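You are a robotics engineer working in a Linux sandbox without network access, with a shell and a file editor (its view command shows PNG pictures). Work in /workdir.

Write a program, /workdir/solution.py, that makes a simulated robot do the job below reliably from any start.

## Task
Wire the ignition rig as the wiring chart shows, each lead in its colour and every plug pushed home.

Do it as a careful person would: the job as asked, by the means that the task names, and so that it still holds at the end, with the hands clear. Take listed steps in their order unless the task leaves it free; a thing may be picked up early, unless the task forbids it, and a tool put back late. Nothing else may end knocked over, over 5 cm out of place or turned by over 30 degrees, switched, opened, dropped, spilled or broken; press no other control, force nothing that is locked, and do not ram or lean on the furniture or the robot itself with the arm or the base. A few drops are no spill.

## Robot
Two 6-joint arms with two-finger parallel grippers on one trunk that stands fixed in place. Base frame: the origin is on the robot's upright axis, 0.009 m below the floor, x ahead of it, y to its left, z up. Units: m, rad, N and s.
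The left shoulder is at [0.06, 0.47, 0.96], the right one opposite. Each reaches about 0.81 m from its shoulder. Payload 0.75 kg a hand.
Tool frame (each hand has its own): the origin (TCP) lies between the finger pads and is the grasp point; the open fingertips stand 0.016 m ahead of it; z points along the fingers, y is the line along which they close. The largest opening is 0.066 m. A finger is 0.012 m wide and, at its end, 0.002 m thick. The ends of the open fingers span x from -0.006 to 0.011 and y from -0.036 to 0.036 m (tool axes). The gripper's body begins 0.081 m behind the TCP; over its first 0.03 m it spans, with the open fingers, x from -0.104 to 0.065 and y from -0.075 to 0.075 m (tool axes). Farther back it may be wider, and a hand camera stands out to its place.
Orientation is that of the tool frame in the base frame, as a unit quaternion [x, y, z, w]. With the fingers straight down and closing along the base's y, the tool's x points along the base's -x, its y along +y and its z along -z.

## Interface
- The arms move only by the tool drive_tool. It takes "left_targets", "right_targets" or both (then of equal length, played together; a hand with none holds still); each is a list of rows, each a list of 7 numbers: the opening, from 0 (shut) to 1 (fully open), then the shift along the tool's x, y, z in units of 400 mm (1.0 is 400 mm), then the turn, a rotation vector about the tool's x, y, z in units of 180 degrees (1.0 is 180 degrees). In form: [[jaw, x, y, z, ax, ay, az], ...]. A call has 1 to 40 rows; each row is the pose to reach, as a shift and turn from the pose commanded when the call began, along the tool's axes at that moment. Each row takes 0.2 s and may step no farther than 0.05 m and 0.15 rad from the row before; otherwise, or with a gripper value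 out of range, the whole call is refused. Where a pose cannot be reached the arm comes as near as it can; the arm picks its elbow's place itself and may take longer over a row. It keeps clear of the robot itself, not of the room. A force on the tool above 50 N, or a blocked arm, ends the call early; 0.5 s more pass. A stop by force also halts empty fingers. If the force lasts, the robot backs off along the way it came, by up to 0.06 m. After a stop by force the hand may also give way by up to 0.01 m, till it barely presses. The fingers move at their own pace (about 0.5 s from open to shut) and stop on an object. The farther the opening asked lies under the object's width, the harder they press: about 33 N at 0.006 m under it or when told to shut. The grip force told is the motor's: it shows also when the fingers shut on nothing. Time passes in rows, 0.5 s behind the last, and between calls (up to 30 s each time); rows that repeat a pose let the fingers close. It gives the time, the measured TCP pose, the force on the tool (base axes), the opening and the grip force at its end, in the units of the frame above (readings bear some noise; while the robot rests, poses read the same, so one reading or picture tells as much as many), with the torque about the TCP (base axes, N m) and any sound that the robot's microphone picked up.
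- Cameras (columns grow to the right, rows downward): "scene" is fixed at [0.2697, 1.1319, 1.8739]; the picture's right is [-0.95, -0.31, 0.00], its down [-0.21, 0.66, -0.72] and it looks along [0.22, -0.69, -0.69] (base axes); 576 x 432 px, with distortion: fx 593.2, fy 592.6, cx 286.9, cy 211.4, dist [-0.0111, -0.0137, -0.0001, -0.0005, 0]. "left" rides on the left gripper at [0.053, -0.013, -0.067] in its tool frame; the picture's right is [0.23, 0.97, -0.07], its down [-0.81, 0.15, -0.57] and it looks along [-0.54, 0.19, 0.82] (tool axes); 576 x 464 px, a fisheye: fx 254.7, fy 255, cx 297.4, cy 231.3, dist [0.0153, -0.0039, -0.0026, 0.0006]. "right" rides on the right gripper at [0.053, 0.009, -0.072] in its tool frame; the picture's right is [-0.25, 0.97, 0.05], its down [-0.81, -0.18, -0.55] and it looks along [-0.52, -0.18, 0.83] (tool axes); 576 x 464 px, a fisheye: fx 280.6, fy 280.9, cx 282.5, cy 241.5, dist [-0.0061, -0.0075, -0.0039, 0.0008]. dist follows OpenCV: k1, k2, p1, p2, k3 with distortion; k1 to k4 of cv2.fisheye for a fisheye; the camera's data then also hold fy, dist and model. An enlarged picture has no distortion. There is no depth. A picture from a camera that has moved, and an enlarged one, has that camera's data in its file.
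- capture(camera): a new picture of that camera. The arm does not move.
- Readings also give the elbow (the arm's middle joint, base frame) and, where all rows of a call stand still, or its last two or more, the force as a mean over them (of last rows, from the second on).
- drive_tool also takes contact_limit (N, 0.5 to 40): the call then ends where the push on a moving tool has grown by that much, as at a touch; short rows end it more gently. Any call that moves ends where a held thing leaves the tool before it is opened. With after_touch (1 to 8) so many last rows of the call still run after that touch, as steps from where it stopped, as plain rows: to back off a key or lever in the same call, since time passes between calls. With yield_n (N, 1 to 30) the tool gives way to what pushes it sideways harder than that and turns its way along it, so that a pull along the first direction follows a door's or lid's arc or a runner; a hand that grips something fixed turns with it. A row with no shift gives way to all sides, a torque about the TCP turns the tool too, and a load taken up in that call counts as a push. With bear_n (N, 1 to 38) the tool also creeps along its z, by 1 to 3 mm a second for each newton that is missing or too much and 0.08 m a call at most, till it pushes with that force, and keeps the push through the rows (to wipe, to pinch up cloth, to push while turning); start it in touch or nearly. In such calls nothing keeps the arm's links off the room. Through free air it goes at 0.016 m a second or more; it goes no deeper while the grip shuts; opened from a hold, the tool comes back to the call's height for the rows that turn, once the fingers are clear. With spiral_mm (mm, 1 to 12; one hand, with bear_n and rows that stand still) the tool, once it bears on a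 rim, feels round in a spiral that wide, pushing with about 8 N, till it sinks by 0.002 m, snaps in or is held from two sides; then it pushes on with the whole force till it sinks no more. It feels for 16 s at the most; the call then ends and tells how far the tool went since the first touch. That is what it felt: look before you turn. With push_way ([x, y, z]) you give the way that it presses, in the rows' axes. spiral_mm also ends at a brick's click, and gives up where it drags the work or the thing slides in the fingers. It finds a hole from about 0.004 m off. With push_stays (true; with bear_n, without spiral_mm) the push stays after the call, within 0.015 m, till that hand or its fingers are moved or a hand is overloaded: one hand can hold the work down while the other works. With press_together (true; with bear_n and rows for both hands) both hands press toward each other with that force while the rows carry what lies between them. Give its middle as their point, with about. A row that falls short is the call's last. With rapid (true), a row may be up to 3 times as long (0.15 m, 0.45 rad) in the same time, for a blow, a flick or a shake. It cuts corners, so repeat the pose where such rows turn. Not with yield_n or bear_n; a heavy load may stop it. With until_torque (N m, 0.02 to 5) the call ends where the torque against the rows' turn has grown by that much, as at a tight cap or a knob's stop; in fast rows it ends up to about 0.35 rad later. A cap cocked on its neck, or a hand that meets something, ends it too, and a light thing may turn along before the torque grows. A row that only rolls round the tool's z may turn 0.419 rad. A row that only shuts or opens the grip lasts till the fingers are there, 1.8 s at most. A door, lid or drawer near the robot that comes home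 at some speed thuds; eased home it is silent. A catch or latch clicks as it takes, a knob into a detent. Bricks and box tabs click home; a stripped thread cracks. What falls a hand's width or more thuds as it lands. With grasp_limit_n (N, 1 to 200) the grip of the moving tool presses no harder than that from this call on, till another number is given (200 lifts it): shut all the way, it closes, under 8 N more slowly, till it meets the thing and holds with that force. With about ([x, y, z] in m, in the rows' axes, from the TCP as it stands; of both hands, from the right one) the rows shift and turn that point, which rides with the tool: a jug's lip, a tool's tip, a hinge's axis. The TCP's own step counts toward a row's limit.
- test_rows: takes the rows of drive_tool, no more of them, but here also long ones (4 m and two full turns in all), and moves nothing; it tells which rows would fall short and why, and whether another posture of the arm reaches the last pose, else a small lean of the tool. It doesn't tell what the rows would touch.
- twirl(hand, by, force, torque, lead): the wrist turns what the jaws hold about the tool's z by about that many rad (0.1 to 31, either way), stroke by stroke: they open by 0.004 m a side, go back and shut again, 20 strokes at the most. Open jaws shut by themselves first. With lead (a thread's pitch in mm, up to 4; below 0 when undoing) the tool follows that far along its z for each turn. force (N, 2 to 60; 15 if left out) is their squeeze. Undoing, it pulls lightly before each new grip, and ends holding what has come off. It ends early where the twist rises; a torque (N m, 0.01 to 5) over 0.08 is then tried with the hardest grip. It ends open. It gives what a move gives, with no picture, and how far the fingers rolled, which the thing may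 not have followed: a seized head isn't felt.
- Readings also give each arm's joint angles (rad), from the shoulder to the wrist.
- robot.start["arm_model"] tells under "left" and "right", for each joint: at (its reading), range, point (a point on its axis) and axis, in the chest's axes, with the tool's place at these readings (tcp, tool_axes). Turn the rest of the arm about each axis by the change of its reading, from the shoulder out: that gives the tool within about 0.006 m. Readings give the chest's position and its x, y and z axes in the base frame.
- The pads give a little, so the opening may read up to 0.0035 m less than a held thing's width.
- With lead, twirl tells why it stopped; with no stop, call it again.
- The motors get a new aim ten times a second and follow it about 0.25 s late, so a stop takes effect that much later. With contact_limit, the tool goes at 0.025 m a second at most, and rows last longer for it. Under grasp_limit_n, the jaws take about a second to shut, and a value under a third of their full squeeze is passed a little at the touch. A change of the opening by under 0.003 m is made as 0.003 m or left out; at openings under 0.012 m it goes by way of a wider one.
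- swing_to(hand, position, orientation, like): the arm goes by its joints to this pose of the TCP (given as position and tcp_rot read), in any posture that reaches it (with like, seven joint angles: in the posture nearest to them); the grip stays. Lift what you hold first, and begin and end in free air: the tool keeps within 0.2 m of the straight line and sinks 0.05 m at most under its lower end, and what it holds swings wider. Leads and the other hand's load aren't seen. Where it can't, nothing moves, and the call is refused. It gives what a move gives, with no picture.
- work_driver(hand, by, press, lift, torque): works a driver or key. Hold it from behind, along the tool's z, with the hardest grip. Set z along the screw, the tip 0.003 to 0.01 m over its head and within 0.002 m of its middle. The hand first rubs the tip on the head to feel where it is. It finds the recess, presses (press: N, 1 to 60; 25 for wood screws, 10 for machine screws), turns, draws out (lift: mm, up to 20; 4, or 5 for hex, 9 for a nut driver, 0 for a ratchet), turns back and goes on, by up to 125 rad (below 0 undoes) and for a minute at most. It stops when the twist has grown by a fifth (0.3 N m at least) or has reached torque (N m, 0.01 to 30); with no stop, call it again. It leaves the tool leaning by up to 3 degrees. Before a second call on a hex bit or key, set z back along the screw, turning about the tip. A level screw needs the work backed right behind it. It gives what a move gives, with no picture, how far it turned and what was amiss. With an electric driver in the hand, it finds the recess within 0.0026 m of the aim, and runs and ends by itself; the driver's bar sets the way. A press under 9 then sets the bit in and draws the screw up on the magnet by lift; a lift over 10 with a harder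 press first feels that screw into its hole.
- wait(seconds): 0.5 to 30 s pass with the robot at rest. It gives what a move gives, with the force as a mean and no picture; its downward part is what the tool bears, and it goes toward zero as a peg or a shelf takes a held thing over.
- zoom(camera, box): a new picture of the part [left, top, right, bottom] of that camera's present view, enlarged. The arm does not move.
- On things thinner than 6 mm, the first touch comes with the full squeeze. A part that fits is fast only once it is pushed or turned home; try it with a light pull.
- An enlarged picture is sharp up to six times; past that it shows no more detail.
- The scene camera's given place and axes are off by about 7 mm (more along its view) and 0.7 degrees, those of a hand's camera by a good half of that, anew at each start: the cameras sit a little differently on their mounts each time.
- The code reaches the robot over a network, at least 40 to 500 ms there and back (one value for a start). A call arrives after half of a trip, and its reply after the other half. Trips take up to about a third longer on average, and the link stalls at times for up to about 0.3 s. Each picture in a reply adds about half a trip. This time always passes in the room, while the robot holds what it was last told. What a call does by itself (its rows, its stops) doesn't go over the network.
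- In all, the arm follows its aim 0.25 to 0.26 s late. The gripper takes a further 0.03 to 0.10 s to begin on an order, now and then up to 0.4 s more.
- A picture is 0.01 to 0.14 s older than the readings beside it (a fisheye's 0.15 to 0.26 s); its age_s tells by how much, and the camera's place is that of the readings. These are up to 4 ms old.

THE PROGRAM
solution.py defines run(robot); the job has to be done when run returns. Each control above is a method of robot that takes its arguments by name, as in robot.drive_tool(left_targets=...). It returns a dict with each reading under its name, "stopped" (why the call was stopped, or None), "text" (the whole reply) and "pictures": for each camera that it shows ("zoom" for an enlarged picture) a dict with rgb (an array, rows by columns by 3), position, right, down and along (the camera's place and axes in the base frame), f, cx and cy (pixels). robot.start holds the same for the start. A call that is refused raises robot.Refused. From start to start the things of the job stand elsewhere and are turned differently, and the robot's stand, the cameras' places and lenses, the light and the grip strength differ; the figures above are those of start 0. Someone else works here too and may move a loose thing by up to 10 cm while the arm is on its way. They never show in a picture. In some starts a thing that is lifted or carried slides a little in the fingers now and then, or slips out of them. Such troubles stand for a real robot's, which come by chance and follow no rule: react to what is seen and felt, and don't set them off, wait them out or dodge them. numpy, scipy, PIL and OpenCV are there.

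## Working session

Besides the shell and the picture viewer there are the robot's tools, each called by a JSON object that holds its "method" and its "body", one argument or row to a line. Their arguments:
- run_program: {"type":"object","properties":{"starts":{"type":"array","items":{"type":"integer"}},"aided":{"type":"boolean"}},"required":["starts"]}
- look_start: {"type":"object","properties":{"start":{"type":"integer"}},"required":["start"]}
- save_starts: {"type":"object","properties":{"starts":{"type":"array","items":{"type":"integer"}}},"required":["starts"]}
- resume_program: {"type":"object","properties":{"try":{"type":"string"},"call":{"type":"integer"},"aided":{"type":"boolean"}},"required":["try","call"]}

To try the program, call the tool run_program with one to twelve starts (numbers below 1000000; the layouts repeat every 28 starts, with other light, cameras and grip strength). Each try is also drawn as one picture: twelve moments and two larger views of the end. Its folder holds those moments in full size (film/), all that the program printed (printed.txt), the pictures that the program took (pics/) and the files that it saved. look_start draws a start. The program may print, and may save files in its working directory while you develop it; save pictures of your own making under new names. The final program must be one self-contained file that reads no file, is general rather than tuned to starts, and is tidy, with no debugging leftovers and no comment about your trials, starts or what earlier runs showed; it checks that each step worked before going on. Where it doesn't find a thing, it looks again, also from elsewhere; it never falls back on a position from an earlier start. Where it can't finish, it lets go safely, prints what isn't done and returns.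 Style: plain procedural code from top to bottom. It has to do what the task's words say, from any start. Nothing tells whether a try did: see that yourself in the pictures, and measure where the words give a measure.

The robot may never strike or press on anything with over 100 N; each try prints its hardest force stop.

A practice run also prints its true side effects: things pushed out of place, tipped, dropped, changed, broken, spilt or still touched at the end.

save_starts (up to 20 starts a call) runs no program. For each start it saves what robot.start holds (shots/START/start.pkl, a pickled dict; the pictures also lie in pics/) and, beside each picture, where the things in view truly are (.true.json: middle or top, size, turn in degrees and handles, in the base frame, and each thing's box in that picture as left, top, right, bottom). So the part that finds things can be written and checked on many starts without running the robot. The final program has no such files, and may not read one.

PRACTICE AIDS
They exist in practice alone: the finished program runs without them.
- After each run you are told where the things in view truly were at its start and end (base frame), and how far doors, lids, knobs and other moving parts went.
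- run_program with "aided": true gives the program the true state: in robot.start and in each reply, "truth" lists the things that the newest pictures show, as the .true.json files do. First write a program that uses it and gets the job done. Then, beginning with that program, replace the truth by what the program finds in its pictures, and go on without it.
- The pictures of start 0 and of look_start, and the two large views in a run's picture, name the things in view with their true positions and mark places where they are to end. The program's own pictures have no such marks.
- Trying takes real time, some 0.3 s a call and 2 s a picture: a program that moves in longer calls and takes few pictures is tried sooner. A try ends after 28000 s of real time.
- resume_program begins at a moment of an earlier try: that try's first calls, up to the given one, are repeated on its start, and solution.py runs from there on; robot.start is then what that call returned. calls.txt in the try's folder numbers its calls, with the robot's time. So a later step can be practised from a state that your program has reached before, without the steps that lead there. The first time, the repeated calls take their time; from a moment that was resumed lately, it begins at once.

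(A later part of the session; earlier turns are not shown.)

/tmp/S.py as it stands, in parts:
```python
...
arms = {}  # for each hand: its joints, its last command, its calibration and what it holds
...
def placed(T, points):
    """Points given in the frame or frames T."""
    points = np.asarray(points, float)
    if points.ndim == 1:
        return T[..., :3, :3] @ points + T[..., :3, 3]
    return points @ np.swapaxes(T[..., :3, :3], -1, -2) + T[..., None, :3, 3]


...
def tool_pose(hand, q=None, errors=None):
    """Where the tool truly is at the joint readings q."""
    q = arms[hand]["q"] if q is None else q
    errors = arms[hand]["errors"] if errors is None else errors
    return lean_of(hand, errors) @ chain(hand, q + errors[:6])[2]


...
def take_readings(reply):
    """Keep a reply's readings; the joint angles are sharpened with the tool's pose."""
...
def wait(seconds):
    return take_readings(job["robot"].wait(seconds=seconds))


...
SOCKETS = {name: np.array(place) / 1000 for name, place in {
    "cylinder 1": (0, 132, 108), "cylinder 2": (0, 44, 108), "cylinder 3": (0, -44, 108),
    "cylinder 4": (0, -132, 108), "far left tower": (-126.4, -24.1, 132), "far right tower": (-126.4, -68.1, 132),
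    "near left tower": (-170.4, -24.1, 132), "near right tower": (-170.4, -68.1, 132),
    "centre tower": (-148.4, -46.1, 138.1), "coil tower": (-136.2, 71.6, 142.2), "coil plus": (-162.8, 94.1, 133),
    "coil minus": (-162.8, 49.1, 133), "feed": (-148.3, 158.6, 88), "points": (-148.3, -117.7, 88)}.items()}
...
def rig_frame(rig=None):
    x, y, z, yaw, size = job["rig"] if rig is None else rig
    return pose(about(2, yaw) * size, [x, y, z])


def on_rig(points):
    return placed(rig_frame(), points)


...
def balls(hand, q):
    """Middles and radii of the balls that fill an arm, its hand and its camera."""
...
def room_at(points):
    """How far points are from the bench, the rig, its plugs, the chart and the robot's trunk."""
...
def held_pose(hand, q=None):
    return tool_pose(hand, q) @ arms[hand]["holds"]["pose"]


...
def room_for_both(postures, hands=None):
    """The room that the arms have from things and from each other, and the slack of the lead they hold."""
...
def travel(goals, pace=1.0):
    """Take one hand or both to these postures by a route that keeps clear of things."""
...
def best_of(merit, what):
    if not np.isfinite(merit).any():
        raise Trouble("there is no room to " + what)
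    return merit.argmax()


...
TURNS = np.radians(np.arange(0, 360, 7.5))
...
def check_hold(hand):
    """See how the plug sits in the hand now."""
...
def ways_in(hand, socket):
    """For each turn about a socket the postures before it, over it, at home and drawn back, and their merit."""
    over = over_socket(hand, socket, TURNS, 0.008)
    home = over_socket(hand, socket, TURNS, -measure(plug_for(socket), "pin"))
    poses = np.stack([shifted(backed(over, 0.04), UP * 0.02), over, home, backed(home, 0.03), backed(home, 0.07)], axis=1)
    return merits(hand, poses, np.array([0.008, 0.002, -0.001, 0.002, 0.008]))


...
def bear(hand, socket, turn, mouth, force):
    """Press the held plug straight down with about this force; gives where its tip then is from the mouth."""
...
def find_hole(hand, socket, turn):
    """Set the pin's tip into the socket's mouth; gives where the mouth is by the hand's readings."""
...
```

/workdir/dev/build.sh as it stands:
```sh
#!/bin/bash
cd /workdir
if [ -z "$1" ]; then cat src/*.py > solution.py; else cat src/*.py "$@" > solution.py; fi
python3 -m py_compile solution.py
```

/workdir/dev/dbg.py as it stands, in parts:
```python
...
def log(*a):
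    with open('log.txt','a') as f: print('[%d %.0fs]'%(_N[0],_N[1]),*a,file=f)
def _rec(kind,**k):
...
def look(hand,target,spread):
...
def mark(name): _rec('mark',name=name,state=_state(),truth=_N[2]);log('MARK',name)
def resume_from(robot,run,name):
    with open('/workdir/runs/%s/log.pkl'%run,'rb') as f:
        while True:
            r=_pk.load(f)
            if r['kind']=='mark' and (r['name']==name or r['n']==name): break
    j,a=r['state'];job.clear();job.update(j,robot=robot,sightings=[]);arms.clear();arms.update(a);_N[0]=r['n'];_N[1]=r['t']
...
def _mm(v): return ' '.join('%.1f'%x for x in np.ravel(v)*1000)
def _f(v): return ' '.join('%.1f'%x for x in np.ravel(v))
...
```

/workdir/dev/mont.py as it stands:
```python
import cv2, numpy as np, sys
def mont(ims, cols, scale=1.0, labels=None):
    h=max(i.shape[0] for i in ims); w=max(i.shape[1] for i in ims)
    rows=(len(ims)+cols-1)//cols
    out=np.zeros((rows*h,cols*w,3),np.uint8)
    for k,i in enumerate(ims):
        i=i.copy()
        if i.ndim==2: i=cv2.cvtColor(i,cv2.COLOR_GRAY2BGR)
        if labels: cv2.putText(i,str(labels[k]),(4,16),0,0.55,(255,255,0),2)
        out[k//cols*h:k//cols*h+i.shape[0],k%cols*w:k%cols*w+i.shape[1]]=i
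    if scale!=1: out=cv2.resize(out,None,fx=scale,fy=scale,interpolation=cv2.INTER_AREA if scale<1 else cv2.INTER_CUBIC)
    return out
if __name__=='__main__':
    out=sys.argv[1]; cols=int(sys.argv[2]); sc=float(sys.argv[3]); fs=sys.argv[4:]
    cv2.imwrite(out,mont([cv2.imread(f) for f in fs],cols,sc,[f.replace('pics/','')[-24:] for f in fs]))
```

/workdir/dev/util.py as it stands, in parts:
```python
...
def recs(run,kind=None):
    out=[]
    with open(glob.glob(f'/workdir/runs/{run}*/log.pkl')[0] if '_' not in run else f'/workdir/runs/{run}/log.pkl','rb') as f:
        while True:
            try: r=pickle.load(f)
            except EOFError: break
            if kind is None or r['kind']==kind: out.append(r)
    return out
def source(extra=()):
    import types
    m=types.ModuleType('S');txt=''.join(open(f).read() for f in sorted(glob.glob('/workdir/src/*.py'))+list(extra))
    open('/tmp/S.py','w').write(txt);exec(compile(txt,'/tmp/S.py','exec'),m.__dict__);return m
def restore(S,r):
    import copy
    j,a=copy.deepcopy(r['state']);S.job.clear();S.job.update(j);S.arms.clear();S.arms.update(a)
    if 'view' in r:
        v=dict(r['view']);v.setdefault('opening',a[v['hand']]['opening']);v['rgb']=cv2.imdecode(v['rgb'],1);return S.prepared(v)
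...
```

View /workdir/runs/014_start18/film.png

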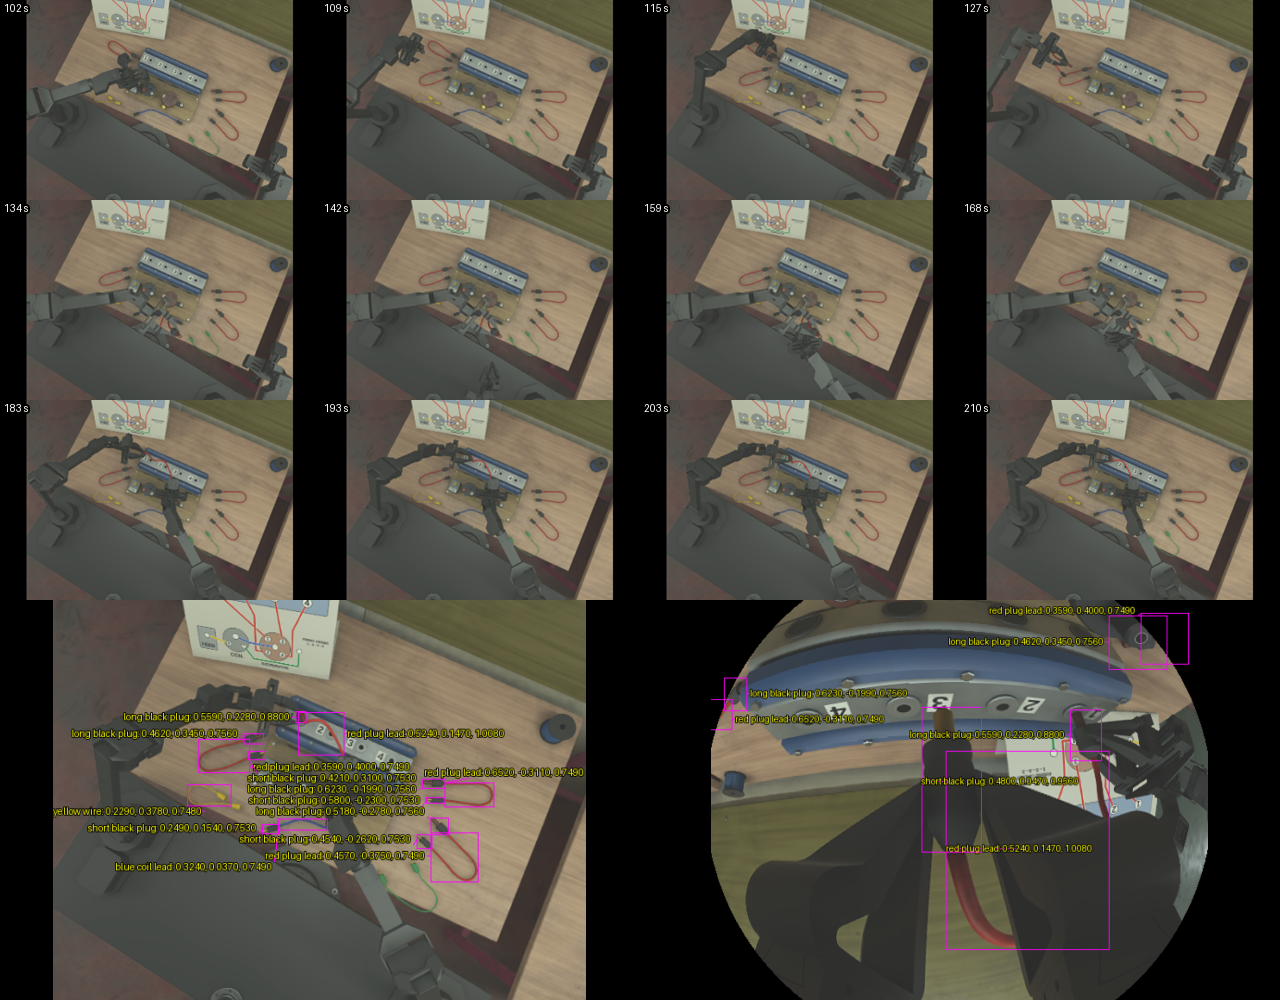

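```bash
cd /workdir && python3 dev/mont.py v/m.png 2 1 runs/014_start18/pics/109_zoom.png runs/014_start18/pics/110_zoom.png; cut -c1-200 runs/012_start18/log.txt | head -70; cat dev/e7.py
```

```text
[42 109s] [ 0.7146  0.075   1.7744  0.1242  0.3908 -0.1708]
[43 109s] zero [ 0.2  0.1  0.1 -0.1  0.6 -0.1] [-0.1  0.2  0.3 -0.   0.  -0. ]
[44 110s] zero [ 0.2  0.1  0.1 -0.1  0.6 -0.1] [-0.1  0.2  0.3 -0.   0.  -0. ]
[45 111s] zero [ 0.2  0.1  0.1 -0.1  0.6 -0.1] [-0.1  0.2  0.3 -0.   0.  -0. ]
[46 112s] zero [ 0.2  0.1  0.1 -0.1  0.6 -0.1] [-0.1  0.2  0.3 -0.   0.  -0. ]
[47 113s] tiny [ 0.2  0.1  0.1 -0.1  0.6 -0.1] [-0.1  0.2  0.3 -0.   0.  -0. ]
[48 114s] tiny [ 0.2  0.1  0.1 -0.1  0.6 -0.1] [-0.1  0.2  0.3 -0.   0.  -0. ]
[49 114s] tiny [ 0.2  0.1  0.1 -0.1  0.6 -0.1] [-0.1  0.2  0.3 -0.   0.  -0. ]
[50 115s] tiny [ 0.2  0.1  0.1 -0.1  0.6 -0.1] [-0.1  0.2  0.3 -0.   0.  -0. ]
[51 116s] tiny [ 0.2  0.1  0.1 -0.1  0.6 -0.1] [-0.1  0.2  0.3 -0.   0.  -0. ]
[52 117s] tiny [ 0.2  0.1  0.1 -0.1  0.6 -0.1] [-0.1  0.2  0.3 -0.   0.  -0. ]
[53 118s] y.3 [ 0.3 -0.3  0.3  1.8  0.7  0.4] [-0.1  0.6  0.4  4.9  0.  -5.1]
[54 119s] y.3 [ 0.3 -0.3  0.3  1.8  0.7  0.4] [-0.1  0.6  0.4  4.9  0.  -5.1]
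[55 120s] y.3 [ 0.7 -0.6  0.1  3.6  0.8  2.7] [ -0.3  -0.4   2.1   9.9  -0.1 -12.1]
[56 120s] y.3 [ 0.7 -0.8  0.1  4.5  0.9  4.3] [ -0.4  -0.4   2.1  12.2   0.1 -15.9]
[57 121s] y.3 [ 0.7 -0.8  0.1  4.5  0.9  4.3] [ -0.4  -0.4   2.1  12.2   0.1 -15.9]
[58 122s] y.3 [ 0.7 -0.8  0.1  4.5  0.9  4.3] [ -0.4  -0.4   2.1  12.2   0.1 -15.9]
[59 123s] y.3 [ 0.7 -0.8  0.1  4.5  0.9  4.3] [ -0.4  -0.4   2.1  12.2   0.1 -15.9]
[60 124s] y.3 [ 0.7 -1.1  0.2  6.3  0.8  5.3] [ -0.4  -0.2   2.1  16.9   0.  -21.2]
[61 125s] y.3 [ 0.7 -1.1  0.2  6.3  0.8  5.3] [ -0.4  -0.2   2.1  16.9   0.  -21.2]
[62 126s] y.3 [ 0.7 -1.1  0.2  6.3  0.8  5.3] [ -0.4  -0.2   2.1  16.9   0.  -21.2]
[63 127s] y.3 [ 0.7 -1.1  0.2  6.3  0.8  5.3] [ -0.4  -0.2   2.1  16.9   0.  -21.2]
[64 127s] y.3 [ 1.3 -1.6  0.5  8.5  1.6  4.6] [ -0.4   0.5   3.1  22.9  -0.3 -26.2]
[65 128s] y.3 [ 1.3 -1.7  0.5  9.6  1.5  5.9] [ -0.6   0.5   3.1  25.8  -0.3 -30.2]
[66 129s] y.3 [ 1.2 -1.8  0.6  9.7  1.4  6. ] [ -0.4   0.6   3.   25.8  -0.3 -30.2]
[67 130s] y.3x4 [ 2.5 -1.9  0.6 12.6  6.8 12.1] [ -1.7   0.5   3.6  33.1   5.2 -43.9]
[68 132s] y.3x4 [ 2.8 -1.8  0.6 12.8  8.5 12.7] [ -2.    0.6   3.6  33.3   7.  -44.8]
[69 134s] y.3x4 [ 2.8 -1.8  0.6 12.8  8.5 12.7] [ -2.    0.6   3.6  33.3   7.  -44.8]
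[70 135s] y.3x4 [ 3.2 -1.2  1.  13.3  9.4 13.1] [ -4.    1.7   3.6  38.1   7.2 -51. ]
[71 136s] y.3x4 [ 3.4 -0.3  1.1 12.4  9.6 13.1] [ -6.    2.    3.6  40.    7.2 -54. ]
[72 138s] y.3x4 [ 3.4 -0.3  1.1 12.4  9.6 13.1] [ -6.    2.    3.6  40.    7.2 -54. ]
[73 139s] y.3x4 [ 3.4 -0.3  1.1 12.4  9.6 13.1] [ -6.    2.    3.6  40.    7.2 -54. ]
[74 141s] y.3x4 [ 3.4 -0.3  1.1 12.4  9.6 13.1] [ -6.    2.    3.6  40.    7.2 -54. ]
[75 142s] bf [ 3.9 -3.7  1.4  4.7 13.4  8.4] [ 7.7  2.3  3.4 -7.3  7.4  2.8]
[76 142s] bf [ 3.6 -0.2  1.1 11.7 11.4 11.5] [ -5.7   2.1   3.4  36.6   8.9 -49.2]
[77 143s] bf [ 4.2 -4.4  1.5  4.8 15.3  9.3] [  9.5   2.6   3.  -11.2   9.2   6.7]
[78 144s] bf [ 3.6 -0.7  1.2 14.4 11.1  9.8] [ -5.9   2.5   3.3  43.7   8.9 -54.1]
[79 145s] bf [ 3.5 -2.4  1.3  6.7 11.8  6. ] [  3.1   2.2   3.    7.2   7.2 -11. ]
[80 146s] bf [ 3.2  1.   1.1 13.8  8.5  8.5] [-10.2   2.4   3.4  51.9   7.  -63. ]
[81 147s] bf [ 3.  -2.8  1.5  7.8  9.6  6.5] [  3.5   2.9   2.6  10.2   5.  -13.9]
[82 148s] bf [ 2.7  0.3  1.2 15.1  6.2  7.7] [ -8.9   2.7   3.1  53.9   4.7 -63.2]
[83 149s] bf [ 3.3 -2.6  1.5  7.2 10.2  5.4] [  3.3   2.7   3.1   9.    5.1 -12. ]
[84 150s] bf [ 2.8  1.6  1.  13.9  7.3  6.7] [-11.9   2.3   2.8  55.9   6.8 -66. ]
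[85 151s] bf [ 3.5 -2.7  1.4  7.6 11.8  5.2] [  3.2   2.6   2.9   9.1   7.2 -11.8]
[86 151s] bf [ 4.3  1.   1.4 14.5 12.9  7.7] [-10.6   3.    3.9  52.3  10.5 -62.8]
[87 154s] slow [ 3.7 -2.8  1.9  6.4 11.6  4.9] [ 4.3  3.8  3.   4.9  5.3 -7. ]
[88 157s] slow [ 2.9 -0.2  1.5 15.5  6.   8.2] [ -7.9   3.2   3.9  53.8   3.3 -63.1]
[89 159s] slow [ 3.3 -2.9  1.9  6.2  9.7  5.1] [ 4.5  3.7  3.   4.8  3.3 -7.1]
[90 162s] slow [ 3.4  0.3  1.4 15.4  9.3  7.4] [ -9.2   3.1   3.3  53.8   7.3 -63.1]
[91 165s] slow [ 3.6 -3.2  2.   6.4 11.5  4.4] [ 5.3  4.   2.7  2.9  5.2 -4.1]
[92 167s] slow [ 3.7 -0.2  1.5 15.4 10.1  7.4] [ -7.7   3.3   3.6  50.7   7.3 -59.3]
[93 170s] slow [ 3.5 -2.3  1.8  6.3 11.   5.9] [  3.    3.7   2.7   7.2   5.2 -11. ]
[94 173s] slow [ 3.5  0.3  1.9 15.8  8.4  7.3] [ -9.2   4.5   3.5  56.    5.  -65.1]
[95 174s] swing [ 7.4  0.7  4.2 16.8 23.2  7.7] [-10.8  10.5   3.5  55.6  14.1 -66.5]
[96 174s] swing [ 8.  -2.1  4.5  8.1 27.2  0.3] [ 1.5 10.6  3.5  9.9 14.  -9.1]
[97 175s] swing [ 7.   1.2  4.3 12.  22.1  2.2] [ -9.3  10.8   2.9  41.8  11.9 -47.3]
[98 176s] swing [ 7.7 -2.9  4.5  5.3 26.3 -0.7] [ 5.3 10.6  3.  -3.9 12.7  7. ]
[99 177s] swing [ 7.1  1.1  4.2 12.2 22.3  3.6] [ -9.3  10.4   3.2  42.1  12.2 -49. ]
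[100 178s] swing [ 7.7 -2.7  4.4  5.6 27.2 -0.9] [ 4.5 10.3  2.6 -2.1 14.3  5. ]
[101 179s] swing [ 7.3  1.6  4.2 12.2 22.7  3. ] [-10.5  10.3   3.5  44.1  12.6 -51. ]
[102 180s] swing [ 7.7 -2.6  4.5  5.5 27.3 -0.9] [ 4.4 10.6  2.6 -2.1 14.2  5. ]
[102 180s] END real 52 cpu 1
def run(robot):
    resume_from(robot,'010_start18','cal');h='left'
    T=pose(axes(unit([.55,-.55,-.62]),[-1,1,0]),[.45,.12,1.05])
    move_to(h,shifted(T,UP*.03));move_to(h,T);q0=arms[h]['q'].copy();T0=tool_pose(h);log(q0)
    def rep(tag,r):
        take_readings(r);g=gap(T0,tool_pose(h))*1000;log(tag,g.round(1),((arms[h]['q']-q0)*1000).round(1))
    def step(d,n=1,**o): return robot.drive_tool(left_targets=[[1,*(np.array(d)/400),0,0,0]]*n,**o)
    for k in range(4): rep('zero',step([0,0,0]))
    for k in range(6): rep('tiny',step([0,.01*(-1)**k,0]))
    for k in range(14): rep('y.3',step([0,.3,0]))
    for k in range(8): rep('y.3x4',step([0,.3,0],4))
    for k in range(12): rep('bf',step([0,-10*(-1)**k,0]))
    for k in range(8): rep('slow',robot.drive_tool(left_targets=[[1,0,-(-1)**k*j/400,0,0,0,0] for j in range(1,11)]))
    for k in range(8):
        swing(h,joints_for(h,T@pose(np.eye(3),[0,.005*(-1)**k,0])));log('swing',(gap(T0,tool_pose(h))*1000).round(1),((arms[h]['q']-q0)*1000).round(1))
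```

View /workdir/v/m.png

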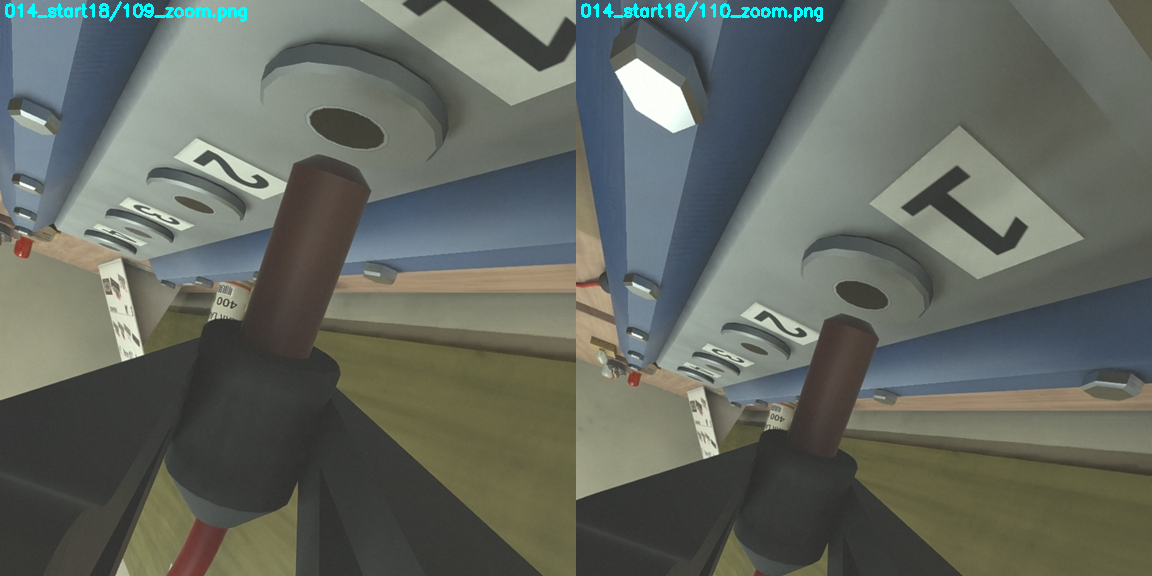

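```bash
cd /workdir && cat > dev/t1.py <<'E'
from util import *
S=source()
r=[r for r in recs('014_start18','mark')][-1];restore(S,r)
for r in recs('014_start18','send')[3:]:
    q=r['arms']['left']['q'];m,rad=S.balls('left',q);ro=S.room_at(m)-rad;k=ro.argmin()
    print(r['n'],k,len(ro),(ro[k]*1000).round(1),(S.placed(np.linalg.inv(S.rig_frame()),m[k])*1000).round(),'tcp',((S.tool_pose('left',q)[:3,3]-S.on_rig(S.SOCKETS['cylinder 1']))*1000).round(1),r['arms']['left']['opening'],((r['arms']['left']['command']-q)*1000).round())
for r in recs('014_start18','call')[-12:]: print(r['reply']['left_finger_force'],r['reply']['left_torque'],end=';')
E
cd dev && python3 t1.py; cut -c1-200 ../runs/011_start18/log.txt | head -60
```

```text
84 37 78 23.0 [-33. 180. 146.] tcp [-2.7  6.5 49. ] 0.022 [-10.  -9.   0.  12.   3.  -6.]
85 37 78 22.3 [-33. 180. 146.] tcp [-3.1  6.5 48.4] 0.022 [-10.  -6.  -3.  10.   5.  -2.]
86 37 78 16.0 [-33. 180. 140.] tcp [-3.3  6.8 42.1] 0.022 [ -9.  -7. -12.  15.   1.  -6.]
87 37 78 15.2 [-33. 180. 139.] tcp [-3.2  6.1 41.4] 0.022 [ -3.  -1.   1. -10. -10.  -2.]
88 37 78 14.9 [-33. 179. 139.] tcp [-3.2  5.9 41.1] 0.022 [-4.  1.  1. -9. -8. -2.]
89 37 78 14.9 [-32. 180. 139.] tcp [-3.3  5.6 40.8] 0.022 [ -3.   8.  13. -20. -16.  -4.]
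90 37 78 14.9 [-33. 179. 139.] tcp [-4.   4.7 40.5] 0.022 [ -7.  20.  16. -44. -16.   5.]
91 37 78 15.0 [-33. 180. 139.] tcp [-4.7  4.7 40.1] 0.022 [ -7.  30.  23. -58. -21.   6.]
92 37 78 14.7 [-33. 180. 138.] tcp [-5.   4.7 39.6] 0.022 [ -7.  37.  31. -77. -31.   8.]
93 37 78 14.3 [-33. 181. 138.] tcp [-5.6  5.  38.6] 0.022 [ -7.  47.  40. -86. -35.   6.]
94 37 78 14.1 [-33. 181. 138.] tcp [-5.6  5.2 38.3] 0.022 [ -7.  50.  39. -81. -32.   4.]
95 37 78 13.9 [-32. 182. 138.] tcp [-4.9  6.3 37.5] 0.0222 [ -5.  58.  48. -99. -37.  -2.]
96 37 78 13.2 [-31. 183. 137.] tcp [-4.3  7.2 36.2] 0.0227 [  -4.   65.   56. -118.  -42.   -4.]
97 37 78 12.7 [-31. 183. 136.] tcp [-4.3  7.5 35.5] 0.023 [  -5.   69.   55. -111.  -37.   -6.]
20.7 [-0.2, -0.02, -0.01];21.1 [-0.35, -0.15, -0.1];21.2 [-0.57, -0.34, 0.03];20.4 [-0.75, -0.56, -0.01];20.9 [-0.91, -0.35, 0.0];21.7 [-0.95, -0.33, 0.0];20.7 [-0.94, -0.26, -0.13];21.0 [-1.02, -0.18, -0.08];21.0 [-1.04, -0.08, -0.08];20.5 [-0.93, 0.06, -0.07];21.5 [0.1, 0.33, -0.37];20.8 [0.05, 0.15, -0.28];[58 158s] [[ 0.0301 -0.9995 -0.0004]
 [ 0.5128  0.3337  0.7557]] [0.0027 0.0127 0.0327]
[58 158s] [[ 0.778  -0.628  -0.0188]
 [ 0.4368  0.2939  0.7542]] [ 0.0019  0.0059 -0.0012]
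[64 168s] 0.8072821
[69 174s] [ 7.6  0.9 -6.9]
[71 175s] inhand 0.40 [24.5629  0.5466 33.0582] [0.7813 0.0172 0.6239] phi 51.4 0.0155
[73 180s] inhand 0.50 [23.8483  0.7746 34.2453] [0.7705 0.0181 0.6372] phi 50.4 0.0155
[74 188s] MARK over
[80 193s] inhand 0.76 [26.3677 -0.0775 30.3723] [0.8149 0.0002 0.5796] phi 54.6 0.0168
[81 193s] corr [-0.3896  0.4696  0.1986] ['label', 'label', 'coil minus', 'coil tower', 'cylinder 2', 'cylinder 1', 'coil plus', 'cylinder 3', 'cylinder 4', 'label', 'far left tower', 'bolt', 'bolt', 
[87 200s] off (0, 0, 0) cmd 0 tip [ 0.9 -1.5  2.6] tilt [0.4 0.2] F [ 0.1 -2.   1.6] [0.07, -0.06, 0.06] dq [-2.  4.  3. -6. -0. 13.] 0.0168
[88 200s] inhand 0.75 [26.385  -0.0672 30.3473] [0.8155 0.0008 0.5788] phi 54.6 0.0168
[89 201s] off (0, 0, 0) cmd 2 tip [ 1.6 -2.   3.2] tilt [0.6 0.1] F [ 2.1 -1.6  1.9] [0.07, 0.11, -0.06] dq [ -2.   8.   6. -12.   2.  19.] 0.0168
[90 202s] off (0, 0, 0) cmd 4 tip [ 2.3 -2.9  2.4] tilt [ 0.8 -0. ] F [ 1.1 -1.5  2.3] [0.03, 0.06, -0.06] dq [-2.  9.  8. -9.  4. 16.] 0.0168
[91 203s] off (0, 0, 0) cmd 6 tip [ 2.5 -3.   0.6] tilt [ 0.8 -0.2] F [ 0.6 -0.1  3.2] [0.06, 0.11, -0.08] dq [ -2.   9.   9. -10.   4.  15.] 0.0168
[92 204s] off (0, 0, 0) cmd 8 tip [ 2.7 -3.  -0.5] tilt [ 1.  -0.2] F [-0.1  0.2  3.9] [0.01, 0.09, -0.06] dq [-2. 11.  8. -3.  3.  9.] 0.0168
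[93 205s] off (0, 0, 0) cmd 10 tip [ 3.  -3.1 -0.6] tilt [ 1.3 -0.2] F [-0.3  0.3  5.2] [0.05, 0.09, -0.09] dq [-2. 15.  7.  6.  1.  1.] 0.0168
[94 205s] inhand 0.74 [26.0183  0.0194 30.8164] [0.8067 0.0032 0.5909] phi 53.8 0.0168
[95 207s] off (0, 0, 0) cmd 12 tip [ 3.4 -3.  -0.6] tilt [ 1.5 -0.2] F [-1.3  1.8  6.8] [0.06, 0.14, -0.03] dq [-2. 19.  7.  7.  1.  3.] 0.0168
[96 208s] off (0, 0, 0) cmd 14 tip [ 4.1 -2.8 -0.7] tilt [ 1.7 -0.2] F [-2.2  2.6  7.8] [0.04, 0.08, -0.02] dq [-2. 21.  9. -1. -0. 11.] 0.0168
[97 209s] off (0, 0, 0) cmd 16 tip [ 5.1 -2.9 -0.7] tilt [ 2.1 -0.2] F [-3.7  2.7 10.2] [0.12, 0.17, -0.05] dq [-2. 24.  9. 12. -3. -2.] 0.0168
[98 210s] off (0, 0, 0) cmd 18 tip [ 5.6 -3.  -0.6] tilt [ 2.2 -0.3] F [-4.7  5.1 10.3] [0.03, 0.13, -0.01] dq [ -3.  27.  12. -12.  -4.  18.] 0.0168
[99 211s] off (0, 0, 0) cmd 20 tip [ 6.5 -3.  -0.6] tilt [ 2.5 -0.2] F [-6.8  7.2 12.9] [0.14, 0.18, -0.06] dq [ -3.  30.  14. -13.  -5.  23.] 0.0168
[100 211s] inhand 0.74 [26.1586  0.0097 30.6323] [0.8107 0.0027 0.5854] phi 54.2 0.0168
[101 212s] off (0, 0, 0) cmd 22 tip [ 7.6 -3.2 -0.6] tilt [ 2.7 -0.4] F [-7.5  7.  14.5] [0.23, 0.27, -0.02] dq [ -3.  32.  17. -18.  -5.  25.] 0.0168
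[102 213s] off (0, 0, 0) cmd 24 tip [ 8.6 -3.4 -0.7] tilt [ 3.1 -0.4] F [-7.9  5.8 17.1] [0.24, 0.22, -0.06] dq [-3. 34. 17. -3. -9. 12.] 0.0168
[103 214s] off (0, 0, 0) cmd 26 tip [ 9.2 -3.5 -0.6] tilt [ 3.3 -0.3] F [-7.5  7.6 16.5] [0.28, 0.28, -0.05] dq [ -3.  37.  19. -11.  -8.  22.] 0.0168
[104 215s] off (0, 0, 0) cmd 28 tip [10.1 -3.4 -0.6] tilt [ 3.5 -0.4] F [-7.4  7.3 18.2] [0.2, 0.29, -0.05] dq [ -3.  40.  21. -14.  -9.  24.] 0.0168
[105 216s] off (0, 0, 0) cmd 30 tip [11.2 -3.7 -0.9] tilt [ 3.9 -0.5] F [-8.1  8.4 20.5] [0.25, 0.25, -0.07] dq [ -3.  41.  21.  -2. -13.  12.] 0.0168
[106 216s] inhand 0.75 [27.5325  0.1724 28.2773] [0.8546 0.0094 0.5193] phi 58.7 0.0168
[107 218s] off (0, 0, 0) cmd 32 tip [11.5 -3.7 -0.9] tilt [ 4.2 -0.5] F [-9.4  8.4 22. ] [0.29, 0.23, -0.04] dq [ -4.  45.  21.  -3. -15.  14.] 0.0168
[108 219s] off (0, 0, 0) cmd 34 tip [12.4 -3.6 -0.6] tilt [ 4.5 -0.5] F [-8.5  9.6 21.6] [0.24, 0.25, -0.05] dq [ -3.  48.  21.  -1. -17.  13.] 0.0168
[109 220s] off (0, 0, 0) cmd 36 tip [13.3 -3.7 -0.7] tilt [ 4.8 -0.5] F [-9.7 10.5 23.1] [0.23, 0.2, -0.06] dq [ -3.  51.  23.  -1. -19.  14.] 0.0168
[110 221s] off (0, 0, 0) cmd 38 tip [14.5 -4.  -1. ] tilt [ 5.2 -0.6] F [-8.7 10.3 25.4] [0.23, 0.21, -0.04] dq [ -4.  51.  24.   5. -23.   8.] 0.0168
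[111 221s] inhand 0.74 [28.3234  0.2425 26.5232] [0.8832 0.0126 0.4688] phi 62.0 0.0168
[112 222s] off (0, 0, 0) cmd 36 tip [14.8 -3.9 -0.9] tilt [ 5.3 -0.5] F [-5.4  7.8 18.9] [0.04, -0.21, 0.07] dq [ -4.  45.  24.  18. -29.  -6.] 0.0168
[113 223s] off (0, 0, 0) cmd 32 tip [15.2 -3.8 -0.9] tilt [ 4.8 -0.3] F [-2.3  3.  14.3] [-0.05, -0.29, 0.07] dq [ -5.  34.  29.  11. -27.   1.] 0.0168
[114 224s] off (0, 0, 0) cmd 28 tip [14.8 -3.8 -0.8] tilt [ 4.3 -0.1] F [ 2.9 -1.5  9.3] [-0.21, -0.49, 0.04] dq [ -6.  25.  31.   6. -27.   6.] 0.0168
[115 226s] off (0, 0, 0) cmd 24 tip [13.2 -3.6 -0.5] tilt [ 3.8 -0. ] F [ 5.8 -5.2  4.9] [-0.24, -0.53, 0.06] dq [ -6.  20.  28.   9. -25.   2.] 0.0168
[116 226s] off (0, 0, 0) cmd 20 tip [11.1 -3.4 -0.6] tilt [ 3.1 -0.1] F [ 6.8 -5.6  4. ] [-0.25, -0.49, 0.07] dq [ -5.  16.  25.   8. -20.  -1.] 0.0168
[117 226s] inhand 0.73 [28.1198  0.2196 26.8172] [0.88   0.0118 0.4749] phi 61.6 0.0168
[118 228s] off (0, 0, 0) cmd 16 tip [ 9.3 -2.9 -0.8] tilt [2.5 0. ] F [ 4.5 -3.7  2.6] [-0.16, -0.4, 0.06] dq [ -4.  11.  21.   9. -16.  -1.] 0.0168
[119 229s] off (0, 0, 0) cmd 12 tip [ 7.1 -2.6 -0.8] tilt [1.9 0. ] F [ 4.7 -3.8  2.2] [-0.07, -0.29, 0.1] dq [ -4.   7.  17.   4. -13.   1.] 0.0168
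[120 230s] off (0, 0, 0) cmd 8 tip [ 4.5 -1.8 -2.4] tilt [1.  0.1] F [ 1.9 -2.6 -0.5] [0.03, -0.11, 0.1] dq [ -3.   1.  14. -12.  -8.  13.] 0.0168
[121 231s] off (0, 0, 0) cmd 4 tip [ 3.3 -0.3 -3.6] tilt [0.4 0.2] F [ 4.1 -3.9 -2.9] [-0.07, -0.2, 0.02] dq [ 0. -7. 10. -2. -5.  4.] 0.0168
[122 232s] off (0, 0, 0) cmd 0 tip [ 2.3  0.  -2.6] tilt [-0.   0.4] F [ 3.8 -4.8 -4.7] [-0.09, -0.23, 0.03] dq [  1. -12.   8.  -1.  -4.   4.] 0.0168
[123 232s] inhand 0.70 [27.7644  0.2654 27.3653] [0.8732 0.0125 0.4871] phi 60.8 0.0168
[124 234s] off (0, 0, 0) cmd -4 tip [ 0.5  0.2 -1.4] tilt [-0.5  0.2] F [ 2.3 -2.  -3.7] [0.01, -0.08, 0.06] dq [  1. -13.   4.  -6.  -1.   6.] 0.0168
[125 235s] off (0, 0, 0) cmd -8 tip [-1.1  0.5 -1.1] tilt [-0.9  0.3] F [ 2.5 -1.  -4.4] [-0.01, -0.03, 0.08] dq [  1. -18.  -0.  -1.  -1.  -2.] 0.0168
[126 235s] inhand 0.71 [27.9061  0.2151 27.143 ] [0.8757 0.0111 0.4827] phi 61.1 0.0168
[127 236s] off (0, 0, 0) cmd -12 tip [-2.7  0.6  2.1] tilt [-1.1  0.3] F [-0.4 -0.8 -6.4] [0.02, -0.07, 0.11] dq [  0. -15.  -5.  -5.   1.   3.] 0.0168
[128 237s] off (0, 0, 0) cmd -16 tip [-2.7  0.9  6.4] tilt [-1.2  0.3] F [-0.5 -0.8 -4.3] [0.05, -0.06, 0.05] dq [  1. -14.  -4. -15.   1.  12.] 0.0168
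[130 239s] inhand 0.76 [28.298   0.0981 26.5478] [0.8822 0.0086 0.4707] phi 61.9 0.0168
[132 241s] inhand 0.75 [28.3578  0.1803 26.4208] [0.8839 0.0105 0.4676] phi 62.1 0.0168
[133 241s] corr [-0.5236  0.7507 -0.1403] ['coil plus', 'label', 'coil minus', 'label', 'label', 'label', 'cylinder 2', 'cylinder 1', 'cylinder 3', 'coil tower', 'bolt', 'far left tower', 'bolt', 'bol
[138 246s] off (0, 2, 0) cmd 2 tip [2.  3.1 4.3] tilt [ 0.8 -0.1] F [ 0.7 -0.4  4.1] [0.11, 0.12, -0.04] dq [ -5.   6.   4. -14.  -4.  14.] 0.0168
[139 247s] off (0, 2, 0) cmd 4 tip [2.3 2.7 2.8] tilt [ 0.8 -0.2] F [ 0.3 -0.8  3.2] [0.11, 0.11, -0.04] dq [ -5.   6.   6. -14.  -2.  13.] 0.0168
[140 248s] off (0, 2, 0) cmd 6 tip [2.4 2.7 0.4] tilt [ 0.9 -0.2] F [ 1.6 -1.5  3.7] [0.12, 0.12, -0.06] dq [ -5.   5.   5. -10.  -4.   9.] 0.0168
[141 249s] off (0, 2, 0) cmd 9 tip [ 3.   2.3 -0.9] tilt [ 1.1 -0.2] F [-0.6 -0.7  5. ] [0.06, -0.07, 0.06] dq [-5.  8.  7. -8. -2. 11.] 0.0168
```

```bash
cd /workdir && sed -i "s/print('\[%d %.0fs\]'%(_N\[0\],_N\[1\])/print('[%d %.0fs r%.0f]'%(_N[0],_N[1],_tm.time()-_T0)/" dev/dbg.py && cat > dev/e9.py <<'E'
def run(robot):
    resume_from(robot,'014_start18',86);h='left';s='cylinder 1';turn=5.8904862254808625
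    mouth=on_rig(SOCKETS[s])+[0,-.0004,-.0004]
    def pics():
        look(h,mouth,.3);look('right',mouth,.15)
    wait(.5);pics()
    bear(h,s,turn,mouth,2);pics()
    way=arms[h]['holds']['pose'][:3,2]
    r=take_readings(robot.drive_tool(left_targets=[[0,0,0,0,0,0,0]]*5,bear_n=14,spiral_mm=3,push_way=way.tolist()))
    log(_mm(held_pose(h)[:3,3]-mouth),arms[h]['force'],np.degrees(held_pose(h)[:2,2]));pics();check_hold(h)
    log(_mm(held_pose(h)[:3,3]-mouth),np.degrees(held_pose(h)[:2,2]))
E
dev/build.sh dev/e9.py dev/dbg.py
```

```text
(no output)
```

{"method": "resume_program", "body": {
  "try": "014_start18",
  "call": 86
}}

```text
start 18: the program ran to its end; ended at 213 s after 10 calls; force stops 0; side effects: ig lead1 a is still touched; ig lead1 b is still touched; picture: runs/015_start18/film.png
truly, at the start (base frame, m): red plug lead middle [0.541, 0.46, 0.749]; short black plug middle [0.516, 0.36, 0.753], turned 158.0 degrees; long black plug middle [0.555, 0.342, 0.756], turned 50.0 degrees; red plug lead middle [0.36, 0.4, 0.749]; short black plug middle [0.421, 0.31, 0.753], turned 80.0 degrees; long black plug middle [0.462, 0.345, 0.756], turned 171.0 degrees; red plug lead middle [0.457, -0.375, 0.749]; short black plug middle [0.454, -0.262, 0.753], turned 107.0 degrees; long black plug middle [0.518, -0.278, 0.756], turned 146.0 degrees; red plug lead middle [0.652, -0.311, 0.749]; short black plug middle [0.58, -0.23, 0.753], turned 90.0 degrees; long black plug middle [0.623, -0.199, 0.756], turned 168.0 degrees; blue coil lead middle [0.324, 0.037, 0.749]; short black plug middle [0.249, 0.154, 0.753], turned 50.0 degrees; short black plug middle [0.344, -0.105, 0.753], turned 169.0 degrees; yellow wire middle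 [0.229, 0.378, 0.748]
truly, at the end (base frame, m): red plug lead middle [0.522, 0.152, 1.01]; short black plug middle [0.481, 0.047, 0.957], turned 94.0 degrees; long black plug middle [0.558, 0.231, 0.885], turned 112.0 degrees; red plug lead middle [0.359, 0.4, 0.749]; short black plug middle [0.421, 0.31, 0.753], turned 69.0 degrees; long black plug middle [0.462, 0.345, 0.756], turned 121.0 degrees; red plug lead middle [0.457, -0.375, 0.749]; short black plug middle [0.454, -0.262, 0.753], turned 107.0 degrees; long black plug middle [0.518, -0.278, 0.756], turned 146.0 degrees; red plug lead middle [0.652, -0.311, 0.749]; short black plug middle [0.58, -0.23, 0.753], turned 90.0 degrees; long black plug middle [0.623, -0.199, 0.756], turned 168.0 degrees; blue coil lead middle [0.324, 0.037, 0.749]; short black plug middle [0.249, 0.154, 0.753], turned 50.0 degrees; yellow wire middle [0.229, 0.378, 0.748]; yellow bullet plug middle [0.254, 0.276, 0.752], turned 132.0 degrees
```

```bash
cd /workdir; cut -c1-400 runs/015_start18/log.txt; python3 dev/mont.py v/m.png 4 .7 $(ls runs/015_start18/pics/*zoom.png | tail -7)
```

```text
[90 194s r51]   bear 2 -> 0.5 -0.6 -1.1 F -2.2 0.4 6.7 tilt 0.4 -0.1
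[93 212s r89] TEXT ['the left tool went since the first touch: [-0.0021, 0.0052, -0.0032]']
[93 212s r89] -1.0 4.2 -4.2 [-0.8  0.8  8.6] [ 1.1333 -0.2003]
[96 212s r93]  hold left fit 0.70 40.0 -0.5 24.8 phi 66.4 open 22.0
[96 212s r93] 1.3 -1.6 -3.6 [ 4.5384 -8.6834]
[96 212s r93] END real 93 cpu 1
```

View /workdir/v/m.png

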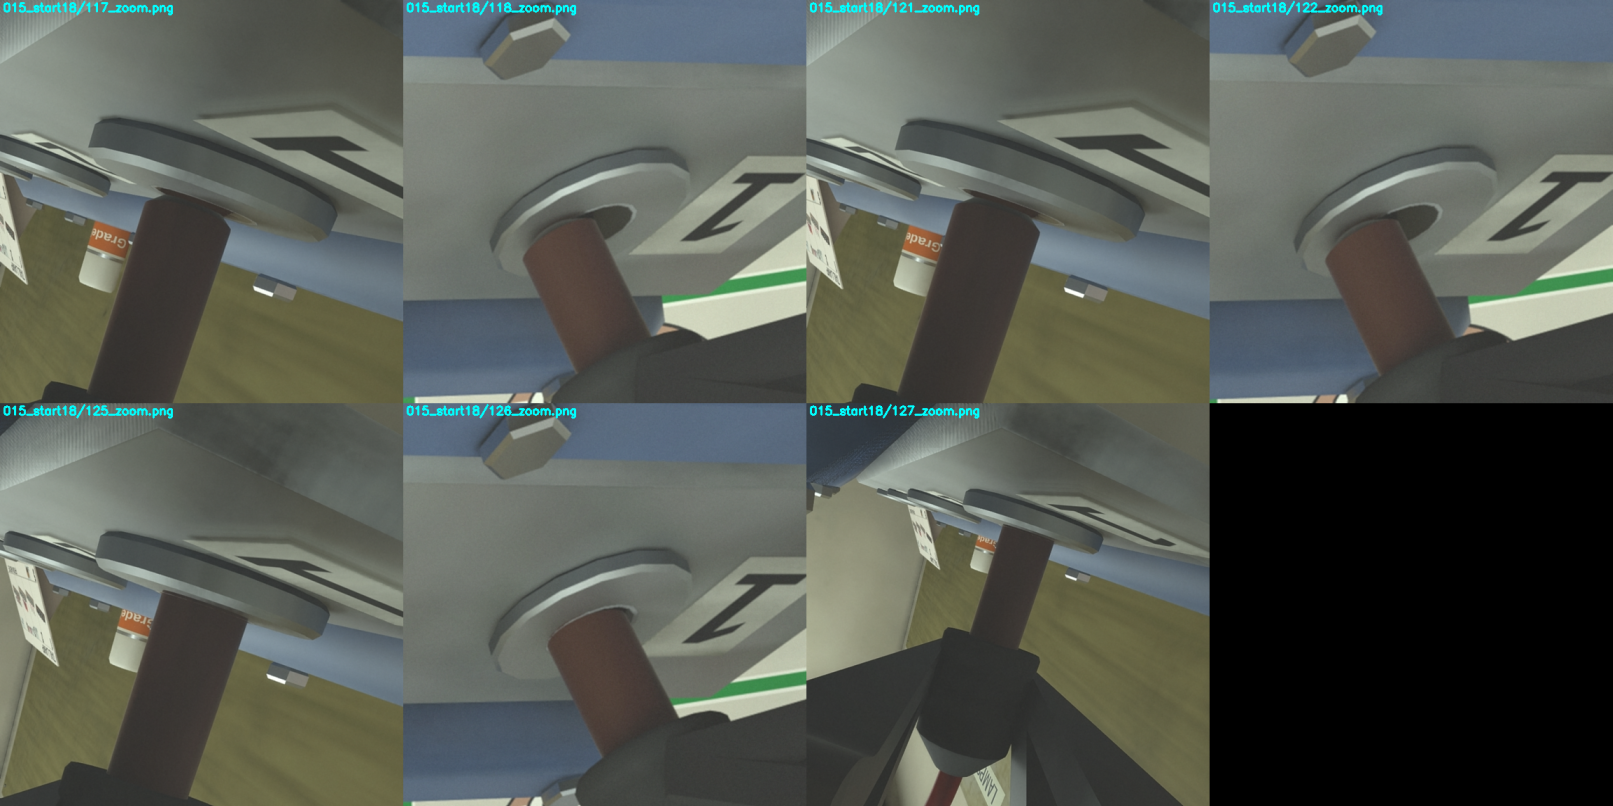

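```bash
cd /workdir && cat > dev/e9.py <<'E'
def run(robot):
    resume_from(robot,'014_start18',80);h='right';s='far left tower'
    wait(.5);check_hold('left');check_hold(h)
    q, merit = ways_in(h, s)
    choice = best_of(merit+np.where(room_for_both({h:q[:,1]})>0.002,0,-np.inf), "reach");turn=TURNS[choice];log(choice)
    travel({h: q[choice, 0]}, 0.6)
    mouth=find_hole(h,s,turn);mark('in')
    for F in (2,5,8,11,14,17,20,23):
        bear(h,s,turn,mouth,F);check_hold(h);log('   ->',_mm(held_pose(h)[:3,3]-mouth),_f(np.degrees(held_pose(h)[:2,2])))
    look('left',mouth,.15)
E
dev/build.sh dev/e9.py dev/dbg.py
```

```text
(no output)
```

{"method": "resume_program", "body": {
  "try": "014_start18",
  "call": 80
}}

```text
start 18: the program ran to its end; ended at 210 s after 27 calls; force stops 0; side effects: ig lead1 a is still touched; ig lead1 b is still touched; ig lead1 is still touched; picture: runs/016_start18/film.png
truly, at the start (base frame, m): red plug lead middle [0.541, 0.46, 0.749]; short black plug middle [0.516, 0.36, 0.753], turned 158.0 degrees; long black plug middle [0.555, 0.342, 0.756], turned 50.0 degrees; red plug lead middle [0.36, 0.4, 0.749]; short black plug middle [0.421, 0.31, 0.753], turned 80.0 degrees; long black plug middle [0.462, 0.345, 0.756], turned 171.0 degrees; red plug lead middle [0.457, -0.375, 0.749]; short black plug middle [0.454, -0.262, 0.753], turned 107.0 degrees; long black plug middle [0.518, -0.278, 0.756], turned 146.0 degrees; red plug lead middle [0.652, -0.311, 0.749]; short black plug middle [0.58, -0.23, 0.753], turned 90.0 degrees; long black plug middle [0.623, -0.199, 0.756], turned 168.0 degrees; blue coil lead middle [0.324, 0.037, 0.749]; short black plug middle [0.249, 0.154, 0.753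], turned 50.0 degrees; short black plug middle [0.344, -0.105, 0.753], turned 169.0 degrees; yellow wire middle [0.229, 0.378, 0.748]
truly, at the end (base frame, m): red plug lead middle [0.499, 0.139, 1.003]; short black plug middle [0.444, 0.048, 0.9], turned 85.0 degrees; long black plug middle [0.544, 0.261, 0.937], turned 112.0 degrees; red plug lead middle [0.359, 0.4, 0.749]; short black plug middle [0.421, 0.31, 0.753], turned 69.0 degrees; long black plug middle [0.462, 0.345, 0.756], turned 121.0 degrees; red plug lead middle [0.457, -0.375, 0.749]; short black plug middle [0.454, -0.262, 0.753], turned 107.0 degrees; long black plug middle [0.518, -0.278, 0.756], turned 146.0 degrees; red plug lead middle [0.652, -0.311, 0.749]; short black plug middle [0.58, -0.23, 0.753], turned 90.0 degrees; long black plug middle [0.623, -0.199, 0.756], turned 168.0 degrees; blue coil lead middle [0.324, 0.037, 0.749]; short black plug middle [0.249, 0.154, 0.753], turned 50.0 degrees; yellow wire middle [0.229, 0.378, 0.748]; yellow bullet plug middle [0.254, 0.276, 0.752], turned 132.0 degrees
```

```bash
cd /workdir; cut -c1-400 runs/016_start18/log.txt; python3 dev/mont.py v/m.png 5 .55 $(ls runs/016_start18/pics/*zoom.png | tail -10)
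```

```text
[82 184s r34]  hold left fit 0.51 38.3 0.2 31.2 phi 56.2 open 20.8
[83 184s r36]  hold right fit 0.60 31.0 1.2 26.0 phi 49.1 open 16.0
[83 184s r36] 34
[85 190s r46]   steer 8.0 -> -0.1 1.1 10.7 F -5.2 -9.1 1.8
[86 190s r47]  hold right fit 0.91 31.3 1.3 25.6 phi 49.6 open 16.8
[87 190s r49]   mouth 1.0 1.4 0.9 15 True
[88 192s r51]   steer 5.0 -> 0.5 0.3 5.2 F 0.8 2.4 3.8
[89 193s r53]   steer 3.5 -> 0.2 0.1 1.5 F -0.5 -1.5 2.9
[90 194s r56]   steer -3.0 -> 0.2 0.4 -2.6 F 1.4 2.4 2.8
[90 194s r56] MARK in
[91 196s r59]   bear 2 -> -0.3 0.1 -3.8 F -0.1 -3.0 4.6 tilt -0.2 0.5
[92 196s r60]  hold right fit 0.83 31.1 1.2 25.8 phi 49.1 open 17.0
[92 196s r60]    -> -0.1 0.1 -3.8 0.3 0.5
[93 198s r63]   bear 5 -> -0.1 0.2 -5.3 F 2.8 1.2 9.0 tilt -0.8 1.3
[94 198s r64]  hold right fit 0.79 31.0 1.2 25.8 phi 48.9 open 16.8
[94 198s r64]    -> -0.0 0.2 -5.2 -0.6 1.3
[95 199s r67]   bear 8 -> -0.3 0.2 -5.7 F 5.6 5.0 12.7 tilt -1.8 2.3
[96 199s r69]  hold right fit 0.79 31.0 1.2 25.8 phi 48.8 open 16.8
[96 199s r69]    -> -0.3 0.2 -5.7 -1.8 2.3
[97 201s r72]   bear 11 -> -1.7 0.2 -7.0 F 3.5 -1.9 14.8 tilt -3.1 3.2
[98 201s r73]  hold right fit 0.77 30.0 1.2 27.0 phi 45.6 open 16.8
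[98 201s r73]    -> -0.2 0.5 -7.0 0.0 3.9
[99 203s r77]   bear 14 -> -3.5 0.6 -7.9 F 3.1 -4.6 16.1 tilt -4.0 3.9
[100 203s r78]  hold right fit 0.71 27.6 0.7 28.9 phi 39.3 open 16.8
[100 203s r78]    -> -0.4 0.8 -7.8 2.4 4.2
[101 205s r82]   bear 17 -> -4.0 0.7 -8.7 F 2.7 -6.6 18.1 tilt -4.5 4.0
[102 205s r83]  hold right fit 0.60 24.9 -0.1 30.6 phi 32.7 open 17.0
[102 205s r83]    -> -0.7 0.6 -8.6 2.3 3.8
[103 207s r87]   bear 20 -> -3.7 0.5 -9.5 F 1.2 -8.3 18.1 tilt -4.1 3.7
[104 207s r89]  hold right fit 0.59 22.4 -0.9 31.8 phi 27.1 open 17.0
[104 207s r89]    -> -0.8 0.3 -9.4 1.6 3.3
[105 210s r94]   bear 23 -> -3.4 0.5 -10.3 F 2.4 -5.4 15.2 tilt -3.8 3.1
[106 210s r95]  hold right fit 0.61 20.1 -1.6 32.5 phi 22.0 open 17.0
[106 210s r95]    -> -0.9 0.4 -10.1 1.5 2.9
[107 210s r97] END real 97 cpu 5
```

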